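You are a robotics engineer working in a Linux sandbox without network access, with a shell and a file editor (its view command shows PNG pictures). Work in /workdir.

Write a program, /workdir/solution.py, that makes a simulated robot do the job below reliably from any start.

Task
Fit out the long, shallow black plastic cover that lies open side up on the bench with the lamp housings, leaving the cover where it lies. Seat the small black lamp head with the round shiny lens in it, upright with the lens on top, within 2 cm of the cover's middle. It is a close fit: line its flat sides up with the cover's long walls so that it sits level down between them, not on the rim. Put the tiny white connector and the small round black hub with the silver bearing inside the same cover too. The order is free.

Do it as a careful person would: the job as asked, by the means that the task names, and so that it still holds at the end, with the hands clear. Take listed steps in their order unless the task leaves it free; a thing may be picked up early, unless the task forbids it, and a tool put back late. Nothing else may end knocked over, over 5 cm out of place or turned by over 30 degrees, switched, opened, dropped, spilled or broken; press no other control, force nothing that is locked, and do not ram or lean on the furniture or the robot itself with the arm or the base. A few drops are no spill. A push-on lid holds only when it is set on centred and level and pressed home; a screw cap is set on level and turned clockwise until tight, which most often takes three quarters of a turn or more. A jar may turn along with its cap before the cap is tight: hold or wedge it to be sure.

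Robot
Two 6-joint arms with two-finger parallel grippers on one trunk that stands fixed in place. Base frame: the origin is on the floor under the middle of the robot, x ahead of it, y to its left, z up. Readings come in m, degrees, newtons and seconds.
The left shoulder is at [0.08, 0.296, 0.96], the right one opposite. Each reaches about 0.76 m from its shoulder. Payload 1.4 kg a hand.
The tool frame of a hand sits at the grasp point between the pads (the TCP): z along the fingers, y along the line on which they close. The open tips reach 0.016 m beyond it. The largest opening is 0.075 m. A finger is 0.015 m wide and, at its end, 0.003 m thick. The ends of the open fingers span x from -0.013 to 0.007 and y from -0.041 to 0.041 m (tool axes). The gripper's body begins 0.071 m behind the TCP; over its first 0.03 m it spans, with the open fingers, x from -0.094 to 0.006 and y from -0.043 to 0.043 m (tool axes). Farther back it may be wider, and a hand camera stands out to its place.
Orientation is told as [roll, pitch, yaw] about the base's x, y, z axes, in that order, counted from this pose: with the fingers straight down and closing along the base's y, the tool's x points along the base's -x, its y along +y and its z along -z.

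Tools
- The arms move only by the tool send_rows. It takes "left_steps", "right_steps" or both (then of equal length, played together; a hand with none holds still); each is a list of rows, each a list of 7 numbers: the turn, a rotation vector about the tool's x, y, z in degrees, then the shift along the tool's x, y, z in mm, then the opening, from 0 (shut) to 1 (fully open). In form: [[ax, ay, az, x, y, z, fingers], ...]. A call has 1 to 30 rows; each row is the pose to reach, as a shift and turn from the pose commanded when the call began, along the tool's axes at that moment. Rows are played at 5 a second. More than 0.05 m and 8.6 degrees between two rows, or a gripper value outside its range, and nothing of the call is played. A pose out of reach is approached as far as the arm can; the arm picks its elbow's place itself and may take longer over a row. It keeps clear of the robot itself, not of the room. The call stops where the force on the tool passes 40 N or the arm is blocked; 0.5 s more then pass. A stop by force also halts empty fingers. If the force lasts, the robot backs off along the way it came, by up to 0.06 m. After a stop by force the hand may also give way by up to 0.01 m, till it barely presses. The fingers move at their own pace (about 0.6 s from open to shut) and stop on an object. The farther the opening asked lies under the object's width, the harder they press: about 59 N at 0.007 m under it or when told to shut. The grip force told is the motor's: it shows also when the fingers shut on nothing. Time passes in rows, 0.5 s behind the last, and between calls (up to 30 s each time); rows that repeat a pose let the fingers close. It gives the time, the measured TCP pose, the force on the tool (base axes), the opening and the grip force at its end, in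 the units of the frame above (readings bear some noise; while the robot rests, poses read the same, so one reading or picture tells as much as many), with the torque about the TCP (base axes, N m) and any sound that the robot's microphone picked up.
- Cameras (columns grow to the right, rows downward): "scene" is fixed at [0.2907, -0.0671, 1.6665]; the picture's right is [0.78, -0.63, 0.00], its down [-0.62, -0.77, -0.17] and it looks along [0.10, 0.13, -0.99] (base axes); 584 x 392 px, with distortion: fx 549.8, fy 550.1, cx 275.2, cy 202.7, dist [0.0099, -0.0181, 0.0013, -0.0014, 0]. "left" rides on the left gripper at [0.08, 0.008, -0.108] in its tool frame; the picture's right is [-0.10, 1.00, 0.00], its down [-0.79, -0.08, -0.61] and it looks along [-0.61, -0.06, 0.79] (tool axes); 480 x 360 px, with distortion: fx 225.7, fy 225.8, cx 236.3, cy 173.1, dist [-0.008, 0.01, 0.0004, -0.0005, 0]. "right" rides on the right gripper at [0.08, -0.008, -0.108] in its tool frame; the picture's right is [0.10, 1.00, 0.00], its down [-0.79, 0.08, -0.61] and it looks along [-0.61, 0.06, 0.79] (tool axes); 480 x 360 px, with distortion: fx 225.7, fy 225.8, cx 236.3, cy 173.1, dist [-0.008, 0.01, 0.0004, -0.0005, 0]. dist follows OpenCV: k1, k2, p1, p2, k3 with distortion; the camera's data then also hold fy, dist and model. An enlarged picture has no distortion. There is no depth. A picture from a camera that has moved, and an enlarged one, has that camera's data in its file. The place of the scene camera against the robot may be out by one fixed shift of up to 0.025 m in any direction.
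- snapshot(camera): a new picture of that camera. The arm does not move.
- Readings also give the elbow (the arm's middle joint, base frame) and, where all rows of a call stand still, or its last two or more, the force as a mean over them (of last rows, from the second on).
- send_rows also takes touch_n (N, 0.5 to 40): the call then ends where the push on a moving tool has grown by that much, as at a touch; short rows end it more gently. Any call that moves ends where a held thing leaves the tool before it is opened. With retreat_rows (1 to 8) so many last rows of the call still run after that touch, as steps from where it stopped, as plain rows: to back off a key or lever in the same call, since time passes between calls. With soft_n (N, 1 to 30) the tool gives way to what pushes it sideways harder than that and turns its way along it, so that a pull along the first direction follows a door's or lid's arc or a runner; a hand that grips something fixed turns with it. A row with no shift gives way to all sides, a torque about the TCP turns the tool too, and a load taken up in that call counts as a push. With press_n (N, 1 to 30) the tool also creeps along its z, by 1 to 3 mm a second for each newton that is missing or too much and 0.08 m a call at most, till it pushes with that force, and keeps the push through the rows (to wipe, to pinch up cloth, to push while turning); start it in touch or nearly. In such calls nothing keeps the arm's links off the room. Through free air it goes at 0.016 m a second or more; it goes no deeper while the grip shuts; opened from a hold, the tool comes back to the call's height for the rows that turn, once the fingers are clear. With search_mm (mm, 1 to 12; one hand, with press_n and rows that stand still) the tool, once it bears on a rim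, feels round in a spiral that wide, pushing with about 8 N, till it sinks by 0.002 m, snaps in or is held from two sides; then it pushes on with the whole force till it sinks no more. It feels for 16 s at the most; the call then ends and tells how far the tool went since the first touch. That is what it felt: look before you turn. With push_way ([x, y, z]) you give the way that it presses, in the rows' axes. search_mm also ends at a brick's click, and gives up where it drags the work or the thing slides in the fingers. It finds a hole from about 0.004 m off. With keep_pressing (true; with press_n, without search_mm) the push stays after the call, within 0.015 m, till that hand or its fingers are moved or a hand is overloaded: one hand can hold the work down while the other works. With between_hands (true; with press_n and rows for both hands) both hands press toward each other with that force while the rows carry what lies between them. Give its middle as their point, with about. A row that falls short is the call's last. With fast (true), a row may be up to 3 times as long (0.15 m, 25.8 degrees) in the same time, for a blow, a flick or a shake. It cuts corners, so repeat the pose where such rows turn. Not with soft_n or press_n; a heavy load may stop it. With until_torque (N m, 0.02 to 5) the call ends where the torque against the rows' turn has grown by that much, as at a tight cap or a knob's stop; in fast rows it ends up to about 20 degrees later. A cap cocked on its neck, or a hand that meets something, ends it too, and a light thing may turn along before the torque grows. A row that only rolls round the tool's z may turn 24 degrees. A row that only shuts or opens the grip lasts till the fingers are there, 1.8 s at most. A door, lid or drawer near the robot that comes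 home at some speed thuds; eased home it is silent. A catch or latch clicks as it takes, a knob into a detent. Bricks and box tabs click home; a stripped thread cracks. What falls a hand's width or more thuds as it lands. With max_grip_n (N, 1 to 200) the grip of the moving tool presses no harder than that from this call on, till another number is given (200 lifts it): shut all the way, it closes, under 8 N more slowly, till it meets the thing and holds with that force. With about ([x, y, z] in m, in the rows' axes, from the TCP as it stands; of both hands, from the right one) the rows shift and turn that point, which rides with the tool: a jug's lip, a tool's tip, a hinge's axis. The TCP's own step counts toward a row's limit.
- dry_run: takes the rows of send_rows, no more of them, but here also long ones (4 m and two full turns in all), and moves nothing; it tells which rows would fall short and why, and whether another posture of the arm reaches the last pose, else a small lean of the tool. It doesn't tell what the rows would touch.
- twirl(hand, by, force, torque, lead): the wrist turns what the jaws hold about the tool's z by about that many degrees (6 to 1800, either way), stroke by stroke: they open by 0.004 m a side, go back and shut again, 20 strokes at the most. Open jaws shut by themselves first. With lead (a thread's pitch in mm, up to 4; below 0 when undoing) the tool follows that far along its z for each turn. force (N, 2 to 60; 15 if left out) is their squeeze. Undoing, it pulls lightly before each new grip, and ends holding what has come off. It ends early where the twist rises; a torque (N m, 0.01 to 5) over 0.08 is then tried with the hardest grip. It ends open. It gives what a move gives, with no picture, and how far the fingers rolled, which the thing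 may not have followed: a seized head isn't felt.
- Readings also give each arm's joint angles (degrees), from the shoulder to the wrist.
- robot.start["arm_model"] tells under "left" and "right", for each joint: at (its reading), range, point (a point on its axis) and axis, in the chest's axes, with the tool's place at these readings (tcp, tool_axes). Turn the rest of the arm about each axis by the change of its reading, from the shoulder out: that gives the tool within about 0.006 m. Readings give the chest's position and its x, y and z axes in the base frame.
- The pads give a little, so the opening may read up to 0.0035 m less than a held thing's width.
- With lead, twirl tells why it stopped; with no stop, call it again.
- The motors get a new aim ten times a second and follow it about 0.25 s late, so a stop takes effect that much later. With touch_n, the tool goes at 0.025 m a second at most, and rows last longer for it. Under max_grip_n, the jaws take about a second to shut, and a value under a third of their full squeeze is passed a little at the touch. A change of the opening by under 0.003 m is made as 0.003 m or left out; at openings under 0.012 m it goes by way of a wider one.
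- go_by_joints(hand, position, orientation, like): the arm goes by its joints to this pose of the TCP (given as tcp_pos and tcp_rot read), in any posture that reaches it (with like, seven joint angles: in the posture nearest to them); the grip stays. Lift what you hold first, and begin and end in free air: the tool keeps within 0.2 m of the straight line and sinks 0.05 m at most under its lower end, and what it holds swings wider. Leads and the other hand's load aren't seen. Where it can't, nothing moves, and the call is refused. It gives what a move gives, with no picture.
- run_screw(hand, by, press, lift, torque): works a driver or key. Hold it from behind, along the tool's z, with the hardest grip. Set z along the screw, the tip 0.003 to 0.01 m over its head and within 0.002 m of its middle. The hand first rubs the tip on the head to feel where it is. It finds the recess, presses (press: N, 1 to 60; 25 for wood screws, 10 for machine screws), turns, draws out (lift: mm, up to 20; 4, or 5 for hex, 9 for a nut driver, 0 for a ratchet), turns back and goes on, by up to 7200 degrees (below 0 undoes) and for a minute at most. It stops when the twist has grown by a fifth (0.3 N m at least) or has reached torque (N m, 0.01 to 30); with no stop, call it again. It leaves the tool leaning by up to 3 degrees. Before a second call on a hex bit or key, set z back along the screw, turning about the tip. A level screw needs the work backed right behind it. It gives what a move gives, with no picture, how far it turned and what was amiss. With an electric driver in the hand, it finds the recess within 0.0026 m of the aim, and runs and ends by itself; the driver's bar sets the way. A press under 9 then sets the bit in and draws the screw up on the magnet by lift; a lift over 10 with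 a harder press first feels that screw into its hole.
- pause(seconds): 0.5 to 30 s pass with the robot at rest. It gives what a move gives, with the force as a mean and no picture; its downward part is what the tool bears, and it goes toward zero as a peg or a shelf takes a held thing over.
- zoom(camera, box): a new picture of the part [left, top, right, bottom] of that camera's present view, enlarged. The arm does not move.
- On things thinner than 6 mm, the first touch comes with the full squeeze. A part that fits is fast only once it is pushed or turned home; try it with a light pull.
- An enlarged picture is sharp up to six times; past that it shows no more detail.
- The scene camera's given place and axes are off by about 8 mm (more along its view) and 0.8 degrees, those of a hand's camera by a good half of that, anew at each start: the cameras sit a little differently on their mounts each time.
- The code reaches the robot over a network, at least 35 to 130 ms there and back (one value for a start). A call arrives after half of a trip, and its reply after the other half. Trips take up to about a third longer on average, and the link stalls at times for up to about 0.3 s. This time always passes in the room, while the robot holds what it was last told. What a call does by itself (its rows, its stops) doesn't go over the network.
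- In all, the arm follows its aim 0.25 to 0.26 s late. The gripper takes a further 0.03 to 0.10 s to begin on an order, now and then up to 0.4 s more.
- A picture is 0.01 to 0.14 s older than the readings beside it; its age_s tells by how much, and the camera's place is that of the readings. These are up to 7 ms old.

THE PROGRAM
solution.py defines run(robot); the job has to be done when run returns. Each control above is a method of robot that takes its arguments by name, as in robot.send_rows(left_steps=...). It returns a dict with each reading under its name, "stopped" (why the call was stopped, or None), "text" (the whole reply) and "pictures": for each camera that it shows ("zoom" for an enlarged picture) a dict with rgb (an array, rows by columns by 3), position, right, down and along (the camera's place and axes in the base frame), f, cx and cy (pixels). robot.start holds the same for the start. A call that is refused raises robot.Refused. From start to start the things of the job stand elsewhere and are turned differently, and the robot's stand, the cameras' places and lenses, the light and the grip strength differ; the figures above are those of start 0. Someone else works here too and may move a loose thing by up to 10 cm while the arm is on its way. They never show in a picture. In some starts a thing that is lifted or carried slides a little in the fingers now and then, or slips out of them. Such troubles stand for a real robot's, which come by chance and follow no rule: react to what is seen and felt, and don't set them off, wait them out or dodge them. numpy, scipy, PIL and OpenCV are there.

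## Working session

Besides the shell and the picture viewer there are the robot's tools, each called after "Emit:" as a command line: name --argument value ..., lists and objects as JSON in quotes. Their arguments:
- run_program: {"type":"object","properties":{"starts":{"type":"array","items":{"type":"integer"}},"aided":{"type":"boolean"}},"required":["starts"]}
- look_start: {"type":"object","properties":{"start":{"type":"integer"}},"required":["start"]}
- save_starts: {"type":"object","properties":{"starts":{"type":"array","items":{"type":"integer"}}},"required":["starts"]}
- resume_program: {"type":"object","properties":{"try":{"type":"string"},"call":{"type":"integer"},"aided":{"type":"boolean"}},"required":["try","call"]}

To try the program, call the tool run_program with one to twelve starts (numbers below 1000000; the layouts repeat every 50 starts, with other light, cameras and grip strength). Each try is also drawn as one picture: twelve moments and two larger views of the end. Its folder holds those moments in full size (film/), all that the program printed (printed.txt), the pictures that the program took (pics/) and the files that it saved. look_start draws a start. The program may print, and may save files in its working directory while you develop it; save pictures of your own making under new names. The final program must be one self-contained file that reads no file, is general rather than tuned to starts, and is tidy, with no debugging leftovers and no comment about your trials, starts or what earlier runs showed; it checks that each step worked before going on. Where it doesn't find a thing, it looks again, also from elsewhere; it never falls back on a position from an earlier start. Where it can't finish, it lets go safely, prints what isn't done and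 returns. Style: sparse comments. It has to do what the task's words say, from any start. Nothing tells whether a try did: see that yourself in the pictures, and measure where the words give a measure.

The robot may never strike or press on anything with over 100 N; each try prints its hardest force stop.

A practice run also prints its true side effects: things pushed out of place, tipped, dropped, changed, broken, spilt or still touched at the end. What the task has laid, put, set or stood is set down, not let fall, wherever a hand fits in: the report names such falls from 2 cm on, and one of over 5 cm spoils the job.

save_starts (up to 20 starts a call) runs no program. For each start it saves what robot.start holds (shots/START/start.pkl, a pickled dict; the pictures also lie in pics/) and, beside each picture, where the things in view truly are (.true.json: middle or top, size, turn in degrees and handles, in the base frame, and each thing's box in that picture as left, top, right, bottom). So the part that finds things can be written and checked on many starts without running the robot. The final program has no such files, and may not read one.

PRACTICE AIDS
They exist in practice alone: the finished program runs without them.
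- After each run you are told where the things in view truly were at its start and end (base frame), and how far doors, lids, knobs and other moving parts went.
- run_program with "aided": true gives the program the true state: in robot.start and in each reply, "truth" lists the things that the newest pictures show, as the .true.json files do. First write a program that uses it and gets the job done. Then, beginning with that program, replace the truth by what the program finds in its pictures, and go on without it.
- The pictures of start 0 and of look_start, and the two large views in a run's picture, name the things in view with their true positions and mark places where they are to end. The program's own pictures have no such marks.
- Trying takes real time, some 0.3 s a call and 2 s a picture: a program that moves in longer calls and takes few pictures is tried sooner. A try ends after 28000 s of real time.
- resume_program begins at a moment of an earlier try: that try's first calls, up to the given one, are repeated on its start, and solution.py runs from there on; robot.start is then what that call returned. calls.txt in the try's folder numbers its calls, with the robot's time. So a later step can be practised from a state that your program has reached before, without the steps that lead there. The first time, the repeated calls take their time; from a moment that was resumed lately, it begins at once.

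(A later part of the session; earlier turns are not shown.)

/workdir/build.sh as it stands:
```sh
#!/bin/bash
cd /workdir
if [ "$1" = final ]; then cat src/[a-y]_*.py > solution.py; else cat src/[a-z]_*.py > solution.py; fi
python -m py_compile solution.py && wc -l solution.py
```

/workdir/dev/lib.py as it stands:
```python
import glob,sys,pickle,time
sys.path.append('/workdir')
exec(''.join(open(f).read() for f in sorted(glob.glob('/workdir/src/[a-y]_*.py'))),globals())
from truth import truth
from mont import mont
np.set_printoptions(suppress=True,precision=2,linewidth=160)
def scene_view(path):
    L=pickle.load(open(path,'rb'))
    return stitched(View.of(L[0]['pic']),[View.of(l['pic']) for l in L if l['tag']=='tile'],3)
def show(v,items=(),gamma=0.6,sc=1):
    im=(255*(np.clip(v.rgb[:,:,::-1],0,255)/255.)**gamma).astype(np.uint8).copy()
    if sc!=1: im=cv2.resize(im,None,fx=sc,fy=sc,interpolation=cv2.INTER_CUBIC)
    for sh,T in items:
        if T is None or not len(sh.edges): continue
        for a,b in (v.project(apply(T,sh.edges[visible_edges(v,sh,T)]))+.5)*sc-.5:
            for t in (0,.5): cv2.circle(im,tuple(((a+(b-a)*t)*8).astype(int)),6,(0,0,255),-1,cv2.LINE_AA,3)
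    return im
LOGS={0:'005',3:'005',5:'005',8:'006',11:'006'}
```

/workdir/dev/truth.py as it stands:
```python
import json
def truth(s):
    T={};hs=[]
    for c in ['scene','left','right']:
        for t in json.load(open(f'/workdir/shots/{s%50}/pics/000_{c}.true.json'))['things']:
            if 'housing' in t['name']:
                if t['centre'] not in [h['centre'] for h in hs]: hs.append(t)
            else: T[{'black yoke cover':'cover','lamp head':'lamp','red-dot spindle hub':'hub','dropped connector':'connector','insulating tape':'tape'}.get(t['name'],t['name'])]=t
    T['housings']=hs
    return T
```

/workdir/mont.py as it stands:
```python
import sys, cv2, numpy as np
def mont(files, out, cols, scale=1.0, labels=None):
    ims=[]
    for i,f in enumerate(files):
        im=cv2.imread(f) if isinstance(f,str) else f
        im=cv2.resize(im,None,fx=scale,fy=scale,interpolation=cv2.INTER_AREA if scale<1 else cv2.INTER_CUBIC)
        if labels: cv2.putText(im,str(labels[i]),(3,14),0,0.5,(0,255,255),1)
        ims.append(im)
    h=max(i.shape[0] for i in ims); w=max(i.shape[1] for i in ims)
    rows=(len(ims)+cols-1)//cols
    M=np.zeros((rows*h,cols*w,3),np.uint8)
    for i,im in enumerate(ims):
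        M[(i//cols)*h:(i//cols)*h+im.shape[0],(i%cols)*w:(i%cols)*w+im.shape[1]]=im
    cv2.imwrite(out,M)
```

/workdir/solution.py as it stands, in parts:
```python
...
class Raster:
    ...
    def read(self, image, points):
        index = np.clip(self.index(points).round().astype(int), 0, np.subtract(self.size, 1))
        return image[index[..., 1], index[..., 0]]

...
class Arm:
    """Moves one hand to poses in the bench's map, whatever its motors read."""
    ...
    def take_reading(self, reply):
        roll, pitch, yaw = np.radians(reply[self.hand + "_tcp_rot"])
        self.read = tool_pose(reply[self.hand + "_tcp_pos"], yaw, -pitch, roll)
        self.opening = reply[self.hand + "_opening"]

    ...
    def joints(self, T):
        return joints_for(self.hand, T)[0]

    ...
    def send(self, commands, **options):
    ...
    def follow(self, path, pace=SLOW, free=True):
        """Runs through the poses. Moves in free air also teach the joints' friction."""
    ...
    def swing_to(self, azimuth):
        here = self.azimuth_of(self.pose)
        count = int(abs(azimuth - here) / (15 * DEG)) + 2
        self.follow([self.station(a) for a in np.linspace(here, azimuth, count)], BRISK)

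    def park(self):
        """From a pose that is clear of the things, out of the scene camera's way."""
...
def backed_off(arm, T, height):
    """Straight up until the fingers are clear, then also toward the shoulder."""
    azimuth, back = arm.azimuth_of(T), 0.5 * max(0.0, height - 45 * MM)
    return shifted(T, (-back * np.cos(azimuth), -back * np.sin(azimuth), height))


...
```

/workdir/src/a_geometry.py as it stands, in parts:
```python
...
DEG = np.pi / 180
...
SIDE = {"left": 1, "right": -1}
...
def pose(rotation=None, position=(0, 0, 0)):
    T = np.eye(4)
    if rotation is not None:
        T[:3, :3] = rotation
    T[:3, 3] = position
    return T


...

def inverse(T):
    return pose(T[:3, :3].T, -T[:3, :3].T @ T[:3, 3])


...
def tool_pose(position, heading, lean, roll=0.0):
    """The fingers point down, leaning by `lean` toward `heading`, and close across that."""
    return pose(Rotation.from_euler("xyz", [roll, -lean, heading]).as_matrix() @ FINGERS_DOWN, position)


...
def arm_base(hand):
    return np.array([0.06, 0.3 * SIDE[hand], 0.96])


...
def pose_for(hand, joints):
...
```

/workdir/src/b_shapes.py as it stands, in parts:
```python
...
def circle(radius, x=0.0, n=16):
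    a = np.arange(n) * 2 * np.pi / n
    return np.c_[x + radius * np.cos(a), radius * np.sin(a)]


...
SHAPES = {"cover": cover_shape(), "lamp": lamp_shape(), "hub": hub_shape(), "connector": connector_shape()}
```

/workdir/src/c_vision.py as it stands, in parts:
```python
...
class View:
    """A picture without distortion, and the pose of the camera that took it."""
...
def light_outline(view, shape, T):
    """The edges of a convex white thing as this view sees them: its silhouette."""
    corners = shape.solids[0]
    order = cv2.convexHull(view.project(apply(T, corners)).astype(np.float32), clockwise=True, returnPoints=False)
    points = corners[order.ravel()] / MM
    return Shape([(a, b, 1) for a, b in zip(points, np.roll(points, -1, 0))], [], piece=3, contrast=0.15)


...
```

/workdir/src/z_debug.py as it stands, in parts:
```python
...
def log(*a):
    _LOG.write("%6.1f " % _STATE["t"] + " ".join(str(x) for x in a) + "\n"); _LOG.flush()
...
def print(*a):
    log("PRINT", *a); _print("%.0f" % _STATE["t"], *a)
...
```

View /workdir/runs/008_start18/film.png

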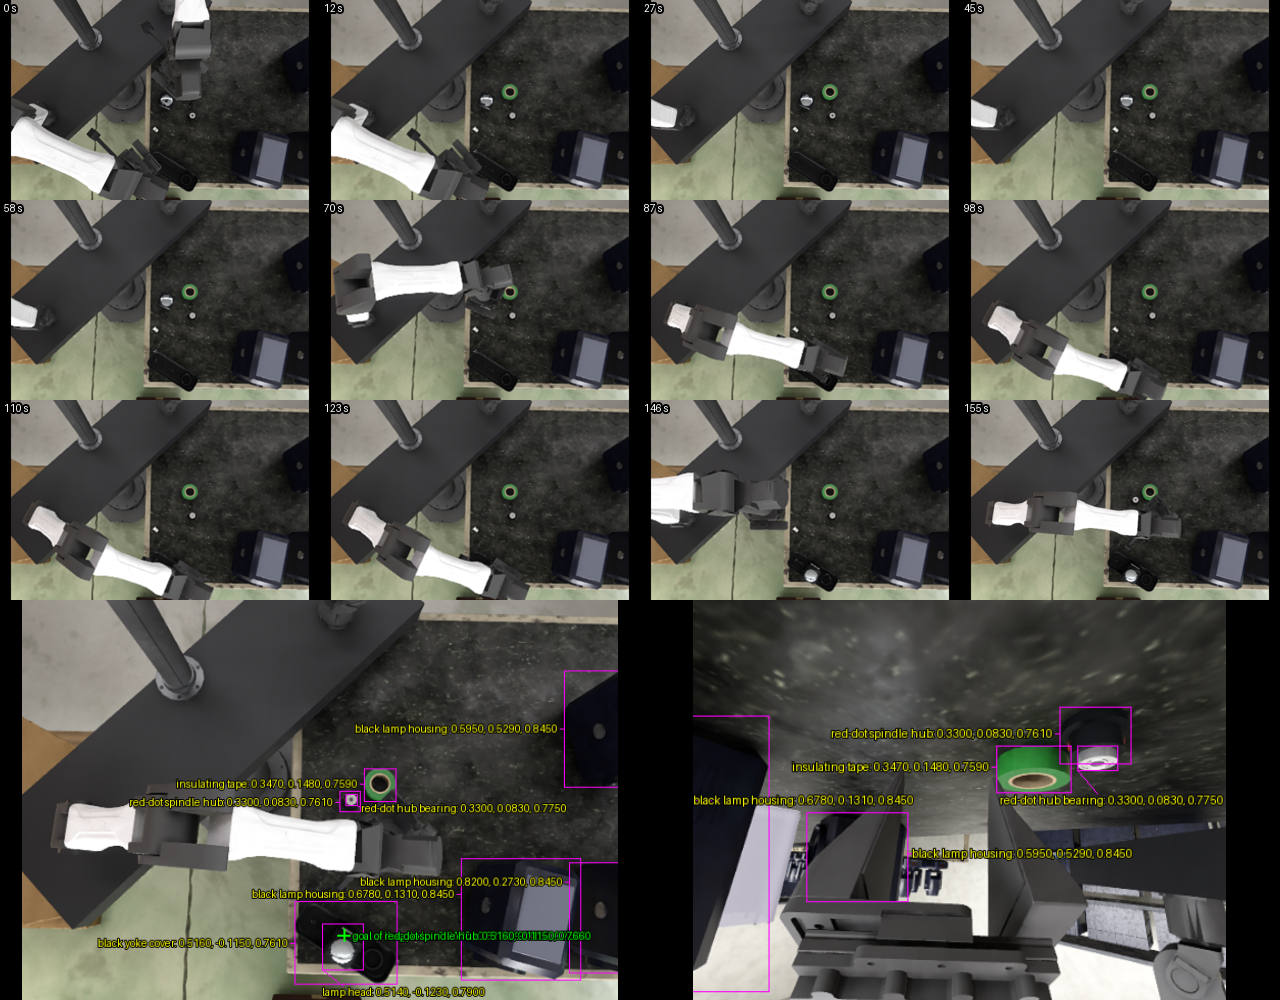

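```bash
cd /workdir; python -c "
import json
j=json.load(open('shots/0/pics/000_scene.true.json'));print(j.keys());print({k:v for k,v in j.items() if k!='things'});print([t for t in j['things'] if 'lamp head' in t['name'] or 'cover' in t['name'] or 'hub' in t['name']])"; sed -n 40,46p runs/008_start18/calls.txt | cut -c1-300; awk '$1>228 && $1<248' runs/007_start8/log.txt | grep move | cut -c1-200;  awk '$1>660 && $1<683' runs/007_start8/log.txt | grep -v locate | cut -c1-200
```

```text
dict_keys(['time_s', 'things'])
{'time_s': 0.0}
[{'name': 'lamp head', 'centre': [0.399, 0.064, 0.778], 'size': [0.056, 0.056, 0.056], 'yaw': -99.0, 'tilt': 0, 'foot_top_z': [0.75, 0.806], 'box': [265, 167, 309, 214]}, {'name': 'black yoke cover', 'centre': [0.616, 0.008, 0.761], 'size': [0.2, 0.07, 0.022], 'yaw': 133.0, 'tilt': 0, 'foot_top_z': [0.75, 0.772], 'box': [347, 111, 468, 165]}, {'name': 'red-dot spindle hub', 'centre': [0.489, 0.156, 0.761], 'size': [0.04, 0.04, 0.022], 'yaw': 139.0, 'tilt': 0, 'foot_top_z': [0.75, 0.772], 'box': [282, 108, 305, 132]}, {'name': 'red-dot hub bearing', 'centre': [0.489, 0.156, 0.775], 'moves': 'slides', 'axis': [0.0, 0.0, -1.0], 'now': 0.0, 'shut_open': [0.0, 0.007], 'box': [287, 110, 300, 123]}]
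40 64.7 s send_rows
41 66.3 s send_rows
42 66.4 s snapshot
43 68.9 s send_rows
44 69.0 s snapshot
45 69.8 s zoom
46 71.8 s send_rows
 228.2  move #255 r [ 458.4 -102.6   25.9] r[ -0.9 -27.8  -3.6] miss [11.   3.8 18.4] [ 0.8 -2.6  0. ] open 29.4 F [-2.6, -1.0, 8.3]
 228.2    fit #102 cover 0.79 [529.1 -75.   -0.9] r[ 0.2  0.2 24.7] moved [-0.3  0.1 -0.9] | true [528. -82.] yaw 25.0 tilt 0 z [ 0. 22.]
 228.2    fit #103 hub 0.77 [478.7 -99.   16.6] r[  0.2   0.1 -20.6] moved [-0.2  0.1 -0.2] | true [ 477. -106.] yaw 7.0 tilt 2 z [16. 39.]
 230.3  move #258 r [469.4 -98.2  65.7] r[  0.3 -30.3  -4.1] miss [-0.6  0.4 -0.5] [ 0.3 -0.   0.1] open 29.0 F [-0.2, 0.0, -2.9]
 230.3    fit #104 hub 0.72 [477.3 -99.3  35.5] r[  0.3   0.1 -20.5] moved [-0.   0.1  0.1] | true [ 476. -106.] yaw 7.0 tilt 2 z [36. 59.]
 232.4  move #261 r [458.8 -48.9  65.7] r[ -0.2 -29.3   1.4] miss [ 0.3 -0.2 -0.1] [-0.1  0.2  0. ] open 29.0 F [-6.4, -6.0, 0.1]
 232.4    fit #105 hub 0.81 [472.  -50.4  36.9] r[ -0.4   0.5 -15.6] moved [ 3.7  0.6 -1.3] | true [468. -58.] yaw 12.0 tilt 3 z [38. 62.]
 234.6  move #264 r [444.7  -0.4  67.3] r[ -0.9 -28.2   6.9] miss [ 1.5 -1.1 -0.5] [-0.2 -0.1  0.1] open 29.0 F [-0.9, -2.6, 0.0]
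 234.6    fit #106 hub 0.79 [457.1  -1.3  36.3] r[ -1.8   1.9 -10.2] moved [-0.6 -0.8 -0.3] | true [454.  -8.] yaw 17.0 tilt 4 z [37. 62.]
 236.7  move #267 r [439.3  52.5  67.4] r[ -0.8 -28.9  12. ] miss [ 0.4 -0.2 -0.8] [-0.1 -0.1  0.2] open 29.0 F [-4.5, -5.4, 0.6]
 236.7    fit #107 hub 0.79 [450.   53.7  37.2] r[-1.4  1.2 -4.9] moved [-1.1  0.   0.5] | true [448.  47.] yaw 22.0 tilt 3 z [38. 62.]
 239.1  move #270 r [434.8 104.6  66.9] r[ -0.7 -29.2  17.1] miss [-1.7  0.7 -0.6] [0.2 0.2 0.1] open 29.0 F [-7.5, -11.2, -0.4]
 239.1    fit #108 hub 0.79 [442.8 107.5  36.9] r[-1.3  1.6  0.1] moved [-0.8  0.1  0.4] | true [442. 101.] yaw 27.0 tilt 3 z [37. 61.]
 239.1    fit #109 hub 0.80 [442.6 107.6  37.2] r[-1.1  1.3  0. ] moved [-0.2  0.1  0.3] | true [442. 101.] yaw 27.0 tilt 3 z [37. 61.]
 241.2  move #275 r [435.9 104.4  56.5] r[ -0.8 -29.   17.1] miss [ 0.7 -1.   1. ] [ 0.  -0.  -0.1] open 29.0 F [-0.9, 0.0, 2.1]
 241.2    fit #110 hub 0.80 [443.4 108.2  29.3] r[-0.9  1.   0.3] moved [-0.1 -0.  -0. ] | true [443. 101.] yaw 28.0 tilt 3 z [29. 53.]
 242.8  move #278 r [436.  104.5  56.5] r[ -0.9 -28.9  17.2] miss [ 0.8 -2.   0.2] [-0.1 -0.1  0. ] open 29.0 F [-8.0, -9.5, 0.5]
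 242.8    fit #111 hub 0.80 [446.  105.1  28.4] r[-1.4  1.3 -0.1] moved [ 0.   0.  -0.1] | true [445.  98.] yaw 27.0 tilt 3 z [28. 52.]
 244.3  move #281 r [435.9 104.5  56.5] r[ -1.  -29.1  17.3] miss [2.1 3.3 1.5] [ 0.4 -0.5  0.1] open 29.0 F [-2.4, -3.5, 0.6]
 244.3    fit #112 hub 0.80 [449.6 108.9  29.4] r[-0.8  0.8 -0. ] moved [ 0.4  0.  -0.3] | true [448. 102.] yaw 27.0 tilt 2 z [30. 53.]
 245.8  move #284 r [435.5 104.4  56.8] r[ -1.  -29.1  17.2] miss [-0.6 -3.5 -1.9] [-0.7  0.6  0. ] open 29.0 F [4.6, 4.5, -0.4]
 245.8    fit #113 hub 0.80 [445.1 103.1  25.2] r[-1.8  1.4 -0.1] moved [ 0.6  0.1 -0.2] | true [443.  96.] yaw 27.0 tilt 4 z [25. 50.]
 247.4  move #287 r [435.1 104.4  57. ] r[ -1.  -28.7  17.3] miss [2.3 2.8 6.9] [ 0.8 -0.6 -0.2] open 29.0 F [-0.5, -1.8, -2.1]
 247.4    fit #114 hub 0.81 [447.3 110.   35.9] r[-0.5  0.9 -0.1] moved [-0.5 -0.   0.2] | true [446. 103.] yaw 27.0 tilt 2 z [36. 60.]
 661.6  jaws 0.052000000000000005 0.0518 0.2
 665.0  move #816 r [408.5  76.9 128.8] r[ -0.  -25.   32.1] miss [-0.9  0.8  1.2] [ 0.3 -0.1  0.3] open 51.8 F [-5.1, -5.7, -0.7]
 665.0    fit #336 hub 0.82 [430.1 100.1   1.7] r[-0.9  1.2  0.1] moved [-1.   0.8 -0.3] | true [432.  96.] yaw 34.0 tilt 0 z [ 0. 22.]
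 667.8  move #819 r [426.3  98.1  61.8] r[ -0.  -25.   32.1] miss [-0.5  0.   1.1] [ 0.1 -0.1 -0. ] open 51.8 F [-5.2, -3.9, -0.7]
 667.8    fit #338 hub 0.77 [430.8 106.6   4. ] r[-0.6  1.4  0.1] moved [0.6 6.3 2.1] | true [432.  96.] yaw 34.0 tilt 0 z [ 0. 22.]
 669.4  move #822 r [426.6  99.6  61.8] r[ -0.  -25.   32.1] miss [0.5 0.2 1.4] [ 0.2 -0.1  0.1] open 51.8 F [-3.8, -5.4, -0.5]
 669.4    fit #340 hub 0.80 [429.2 106.7   6.4] r[-0.5  1.4  0.1] moved [-1.2  4.9  4.4] | true [432.  96.] yaw 34.0 tilt 0 z [ 0. 22.]
 670.7  move #825 r [426.3 100.7  61.8] r[ -0.  -25.   32.1] miss [1.7 0.1 0.4] [ 0.  -0.4  0. ] open 51.8 F [-4.9, -6.3, -0.4]
 670.7    fit #342 hub 0.81 [429.5 106.5   6.2] r[-0.6  1.5  0. ] moved [-0.7  3.7  4.3] | true [432.  96.] yaw 34.0 tilt 0 z [ 0. 22.]
 672.1  move #828 r [426.3 101.4  61.8] r[ -0.  -25.   32.1] miss [ 0.9  0.5 -0.7] [-0.   0.2  0. ] open 51.8 F [-1.4, -0.7, 1.1]
 672.1    fit #344 hub 0.80 [430.3 106.6   6.7] r[-0.4  1.5 -0.2] moved [0.1 3.1 4.7] | true [432.  96.] yaw 34.0 tilt 0 z [ 0. 22.]
 673.4  move #831 r [426.4 101.9  61.8] r[ -0.  -25.   32.1] miss [-0.3  0.3 -1. ] [-0.   0.1 -0. ] open 51.8 F [-2.9, -4.9, -1.4]
 673.4    fit #346 hub 0.80 [429.9 107.    6.8] r[-0.5  1.5 -0.2] moved [-0.4  3.   4.9] | true [432.  96.] yaw 34.0 tilt 0 z [ 0. 22.]
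 675.0  move #834 r [426.4 102.3  28.8] r[ -0.  -25.   32.1] miss [0.4 1.4 3.4] [ 0.  -0.4  0.2] open 51.8 F [0.0, -0.2, 2.0]
 675.0    fit #348 hub 0.76 [431.5 108.8   0.5] r[-1.4  1.  -0. ] moved [ 1.3  4.3 -1.4] | true [432.  96.] yaw 34.0 tilt 0 z [ 0. 22.]
 676.3  move #837 r [426.6 103.1  28.8] r[ -0.  -25.   32.1] miss [-0.6 -1.3 -2.2] [-0.   0.2 -0.1] open 51.8 F [-4.1, -6.0, 0.5]
 676.3    fit #350 hub 0.79 [433.1 109.3   2.9] r[-1.1  0.9  0.1] moved [2.7 4.1 1. ] | true [432.  96.] yaw 34.0 tilt 0 z [ 0. 22.]
 677.7  move #840 r [426.9 103.7  28.8] r[ -0.  -25.   32.1] miss [0.6 0.7 0.8] [-0.  -0.1  0.1] open 51.8 F [-1.5, -2.4, 0.3]
 677.7    fit #352 hub 0.79 [429.9 107.9   6.3] r[-0.7  1.2 -0.4] moved [-0.9  2.   4.4] | true [432.  96.] yaw 34.0 tilt 0 z [ 0. 22.]
 681.5  jaws 0 0.0 0.0
 681.5 PRINT the hub is not in the hand
```

View /workdir/start0/pics/000_scene.png

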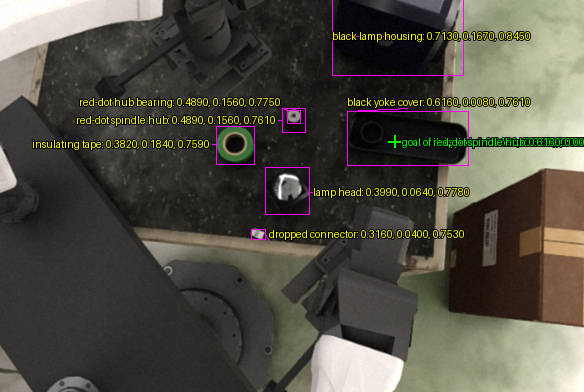

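```bash
cd /workdir; awk '$1>660 && $1<683' runs/007_start8/log.txt | grep locate | cut -c1-200; cat > dev/pv.py <<'E'
from lib import *
def load(run): return pickle.load(open(f'/workdir/runs/{run}/log.pkl','rb'))
def view_of(p):
    v=View(cv2.imdecode(p['jpg'],1)[:,:,::-1],p['f'],p['centre'],p['T'],p['times']);v.doubt=p['doubt'];return v
def draw(p,sc=1,gamma=.6):
    v=view_of(p);items=[]
    for name,T0,T,cov in p['items']:
        items.append((light_outline(v,SHAPES[name],T) if name=='connector' else SHAPES[name],T))
    return show(v,items,gamma,sc*480/v.size[0])
if __name__=='__main__':
    P=load(sys.argv[1])['pics'];ix=[int(a) for a in sys.argv[2:]]
    sc=1 if len(ix)>2 else 1.8
    mont([draw(P[i],sc) for i in ix],'/workdir/v/m1.png',min(len(ix),3),1,['%d %s'%(i,P[i]['label']) for i in ix])
E
cd dev; python pv.py 007_start8 335 336 337 338 348 352
```

```text
 661.6   locate True -1 shift [-0.3  2.1  1. ] turn [ 0.1 -0.3  0.1] sd [0.2 0.2 0.2 1.3 0.9 1.1]
 665.0   locate True -1 shift [-0.6 -1.2 -0.9] turn [ 0.   0.1 -0.1] sd [0.2 0.2 0.2 0.6 0.4 0.5]
 667.8   locate False 337 shift [0. 0. 0.] turn [ 0.  0. -0.] sd [0.6 0.6 0.6 3.6 3.6 2.7]
 669.4   locate False 339 shift [0. 0. 0.] turn [ 0.  0. -0.] sd [0.6 0.6 0.6 3.8 3.8 2.8]
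 670.7   locate False 341 shift [0. 0. 0.] turn [-0. -0. -0.] sd [0.7 0.7 0.7 4.  4.  3. ]
 672.1   locate False 343 shift [0. 0. 0.] turn [ 0.  0. -0.] sd [0.7 0.7 0.7 4.2 4.3 3.1]
 673.4   locate False 345 shift [0. 0. 0.] turn [ 0.  0. -0.] sd [0.8 0.8 0.8 4.4 4.4 3.2]
 675.0   locate False 347 shift [0. 0. 0.] turn [-0.  0. -0.] sd [0.8 0.8 0.8 4.8 4.8 3.5]
 676.3   locate False 349 shift [0. 0. 0.] turn [-0. -0. -0.] sd [0.9 0.9 0.9 5.  5.  3.6]
 677.7   locate False 351 shift [0. 0. 0.] turn [ 0. -0. -0.] sd [0.9 0.9 0.9 5.1 5.2 3.8]
```

View /workdir/v/m1.png

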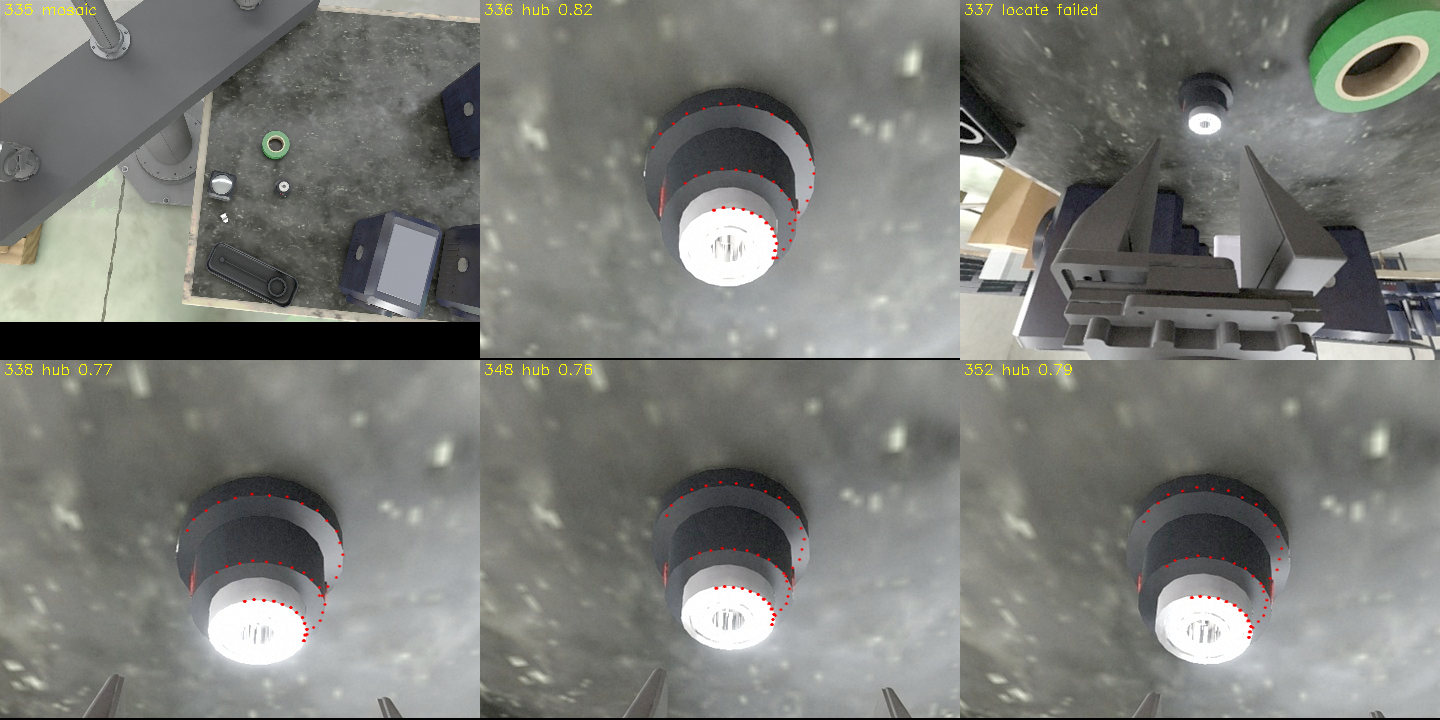

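```bash
cd /workdir; python - <<'E'
p='src/a_geometry.py';s=open(p).read()
s=s.replace('''def inverse(T):
    return pose(T[:3, :3].T, -T[:3, :3].T @ T[:3, 3])
''','''def inverse(T):
    return np.linalg.inv(T)
''')
open(p,'w').write(s)
E
cat > dev/exp4.py <<'E'

def _exp(robot):
    arms = [Arm(robot, h) for h in SIDE]
    for a in arms: a.park()
    rng = np.random.default_rng(1); D = []
    for arm, r, az, lean, hd in ((arms[1], 0.42, 35, 25, 0), (arms[1], 0.56, 25, 35, -30), (arms[0], 0.5, -40, 25, 30)):
        arm.swing_to(az*DEG)
        T = tool_pose(arm_base(arm.hand) + [r*np.cos(az*DEG), r*np.sin(az*DEG), -0.09], (az+hd)*DEG, lean*DEG)
        arm.follow([T]); q0 = arm.joints(T); c = arm.joints(arm.command); S = []
        v = np.zeros(6)
        for k in range(90):
            if k < 40:
                if k % 10 == 0: v = (1 if k % 20 == 0 else -1) * np.array([.12,.25,.25,.25,.2,.2]) * DEG
                c = c + v; n = 1
            else:
                new = q0 + rng.uniform(-1, 1, 6) * np.array([.8,1.4,1.4,1.4,1,1]) * DEG
                n = 1 if k < 65 else 5
                c0, c = c, new
            rows = [pose_for(arm.hand, c)] if n == 1 else [pose_for(arm.hand, c0 + (c-c0)*(i+1)/n) for i in range(n)]
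            arm.send(rows + rows[-1:])
            a = arm.joints(arm.read); b = a
            if k % 5 == 0:
                arm.take_reading(robot.pause(seconds=1.0)); b = arm.joints(arm.read)
            S.append((c, a, b))
        D.append(np.degrees(np.array(S) - q0))
        arm.follow([backed_off(arm, arm.pose, 0.08)]); arm.park()
    np.save("fr.npy", np.array(D))
_run = _exp
E
./build.sh; cat dev/exp4.py >> solution.py
```

```text
1378 solution.py
```

Emit:
run_program --starts '[8,3]' --aided true

```text
start 8: the program ran to its end; ended at 471 s after 343 calls; force stops 0; side effects: none; picture: runs/009_start8/film.png
truly, at the start (base frame, m): lamp head middle [0.344, -0.009, 0.778], turned -144.0 degrees; black yoke cover middle [0.527, -0.082, 0.761], turned 25.0 degrees; dropped connector middle [0.4, -0.048, 0.753], turned -13.0 degrees; red-dot spindle hub middle [0.446, 0.105, 0.761], turned 25.0 degrees; insulating tape middle [0.347, 0.148, 0.759], turned 45.0 degrees; red-dot hub bearing middle [0.446, 0.105, 0.775], slid to 0.0 (shut 0.0, open 0.007); black lamp housing middle [0.678, 0.131, 0.845], turned 31.0 degrees
truly, at the end (base frame, m): lamp head middle [0.344, -0.009, 0.778], turned -144.0 degrees; black yoke cover middle [0.527, -0.082, 0.761], turned 25.0 degrees; dropped connector middle [0.4, -0.048, 0.753], turned -13.0 degrees; red-dot spindle hub middle [0.446, 0.105, 0.761], turned 25.0 degrees; black lamp housing middle [0.595, 0.529, 0.845], turned 55.0 degrees
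truly, parts that move: red-dot hub bearing slides from 0 (shut) to 7 (open) mm: 0 at the start, 0 to 0 on the way, 0 at the end

start 3: the program ran to its end; ended at 471 s after 344 calls; force stops 0; side effects: none; picture: runs/009_start3/film.png
truly, at the start (base frame, m): lamp head middle [0.354, 0.021, 0.778], turned -138.0 degrees; black yoke cover middle [0.518, -0.105, 0.761], turned -105.0 degrees; dropped connector middle [0.366, -0.102, 0.752], turned 163.0 degrees; red-dot spindle hub middle [0.468, 0.168, 0.761], turned 171.0 degrees; insulating tape middle [0.347, 0.148, 0.759], turned 45.0 degrees; red-dot hub bearing middle [0.468, 0.168, 0.775], slid to 0.0 (shut 0.0, open 0.007); black lamp housing middle [0.678, 0.131, 0.845], turned 31.0 degrees
truly, at the end (base frame, m): lamp head middle [0.354, 0.021, 0.778], turned -138.0 degrees; black yoke cover middle [0.518, -0.105, 0.761], turned -105.0 degrees; dropped connector middle [0.366, -0.102, 0.752], turned 163.0 degrees; red-dot spindle hub middle [0.468, 0.168, 0.761], turned 171.0 degrees; black lamp housing middle [0.595, 0.529, 0.845], turned 55.0 degrees
truly, parts that move: red-dot hub bearing slides from 0 (shut) to 7 (open) mm: 0 at the start, 0 to 0 on the way, 0 at the end
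```

```bash
cd /workdir; python - <<'E'
import numpy as np
try:
    import matplotlib; matplotlib.use('Agg'); import matplotlib.pyplot as plt
except Exception as e: print(e); raise SystemExit
D=np.r_[np.load('runs/009_start8/fr.npy')[[0,1]],np.load('runs/009_start3/fr.npy')[[2]]]
fig,ax=plt.subplots(6,3,figsize=(18,12))
for p in range(3):
  for j in range(6):
    c,a,b=D[p,:,0,j],D[p,:,1,j],D[p,:,2,j]
    da=np.diff(b,prepend=b[0]);A=ax[j,p]
    A.plot(da[1:40],(c-a)[1:40],'k.');A.plot(da[40:65],(c-a)[40:65],'r.');A.plot(da[65:],(c-a)[65:],'b.');A.grid();A.set_title(f'pose{p} j{j}  creep {np.abs(a-b).max():.2f}',fontsize=9)
plt.tight_layout();plt.savefig('v/m1.png',dpi=80)
E
```

```text
No module named 'matplotlib'
```

```bash
cd /workdir; cat > dev/plot.py <<'E'
import numpy as np,cv2
def scatter(series,xr,yr,title='',size=(420,170)):
    im=np.full((size[1],size[0],3),255,np.uint8)
    f=lambda x,y:(int((x-xr[0])/(xr[1]-xr[0])*size[0]),int((yr[1]-y)/(yr[1]-yr[0])*size[1]))
    for y in np.arange(-3,3,.5): cv2.line(im,f(xr[0],y),f(xr[1],y),(120,)*3 if y==0 else (220,)*3)
    for x in np.arange(-3,3,.5): cv2.line(im,f(x,yr[0]),f(x,yr[1]),(120,)*3 if x==0 else (220,)*3)
    for X,Y,c in series:
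        for x,y in zip(X,Y): cv2.circle(im,f(x,y),2,c,-1)
    cv2.putText(im,title,(3,12),0,.4,(0,0,0));cv2.rectangle(im,(0,0),(size[0]-1,size[1]-1),(0,0,0));return im
E
python - <<'E'
import sys;sys.path+=['dev']
from plot import *;from mont import mont
D=np.r_[np.load('runs/009_start8/fr.npy')[[0,1]],np.load('runs/009_start3/fr.npy')[[2]]]
ims=[]
for j in range(6):
  for p in range(3):
    c,a,b=D[p,:,0,j],D[p,:,1,j],D[p,:,2,j]
    da=a-np.r_[a[0],b[:-1]];e=c-a
    ims.append(scatter([(da[1:40],e[1:40],(0,0,0)),(da[40:65],e[40:65],(0,0,255)),(da[65:],e[65:],(255,0,0))],(-2,2),(-1.3,1.3),f'pose{p} j{j} creep {np.abs(a-b).max():.2f}'))
mont(ims,'v/m1.png',3)
E
```

```text
(no output)
```

View /workdir/v/m1.png

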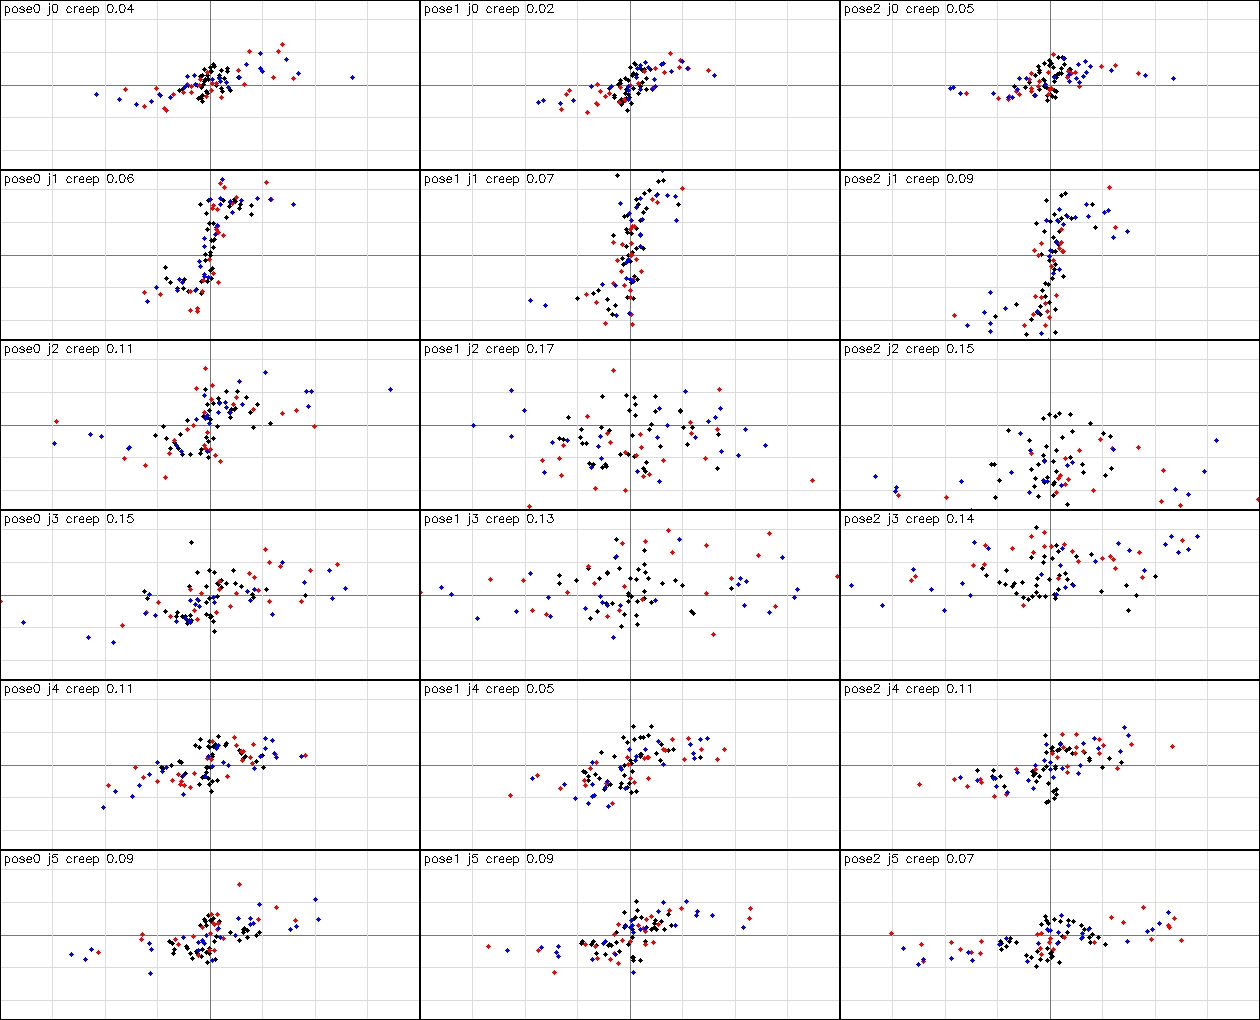

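```bash
cd /workdir; python - <<'E'
import sys;sys.path+=['dev']
from plot import *;from mont import mont
D=np.r_[np.load('runs/009_start8/fr.npy')[[0,1]],np.load('runs/009_start3/fr.npy')[[2]]]
ims=[]
for j in range(6):
  for p in range(3):
    c,a,b=D[p,:,0,j],D[p,:,1,j],D[p,:,2,j]
    da=a-np.r_[a[0],b[:-1]];e=c-a;t=np.arange(90)/22.5-2
    ims.append(scatter([(t[da>.15],e[da>.15],(0,0,255)),(t[da<-.15],e[da<-.15],(255,0,0)),(t[abs(da)<=.15],e[abs(da)<=.15],(150,150,150))],(-2,2),(-1.5,1.5),f'pose{p} j{j}'))
mont(ims,'v/m1.png',3)
np.set_printoptions(precision=2,suppress=True,linewidth=200)
for j in (0,1,2): print(D[1,:24,0,j]);print(D[1,:24,1,j])
E
```

```text
[0.26 0.38 0.5  0.62 0.74 0.86 0.98 1.1  1.22 1.34 1.22 1.1  0.98 0.86 0.74 0.62 0.5  0.38 0.26 0.14 0.26 0.38 0.5  0.62]
[-0.01  0.14  0.19  0.39  0.49  0.63  0.76  0.88  0.98  1.02  1.05  1.    0.91  0.99  0.79  0.75  0.71  0.64  0.55  0.53  0.55  0.52  0.55  0.65]
[-0.13  0.12  0.37  0.62  0.87  1.12  1.37  1.62  1.87  2.12  1.87  1.62  1.37  1.12  0.87  0.62  0.37  0.12 -0.13 -0.38 -0.13  0.12  0.37  0.62]
[0.13 0.13 0.26 0.23 0.33 0.46 0.52 0.4  0.72 0.99 1.15 1.22 1.06 1.09 1.02 1.03 1.02 0.8  0.45 0.15 0.2  0.21 0.27 0.29]
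[-0.25  0.    0.25  0.5   0.75  1.    1.25  1.5   1.75  2.    1.75  1.5   1.25  1.    0.75  0.5   0.25  0.   -0.25 -0.5  -0.25  0.    0.25  0.5 ]
[-0.48 -0.45  0.39  0.57  1.41  1.57  1.33  1.07  1.55  1.79  2.08  2.21  1.86  1.22  0.63  0.66  0.7   0.28 -0.18 -0.45 -0.4  -0.31  0.29  0.28]
```

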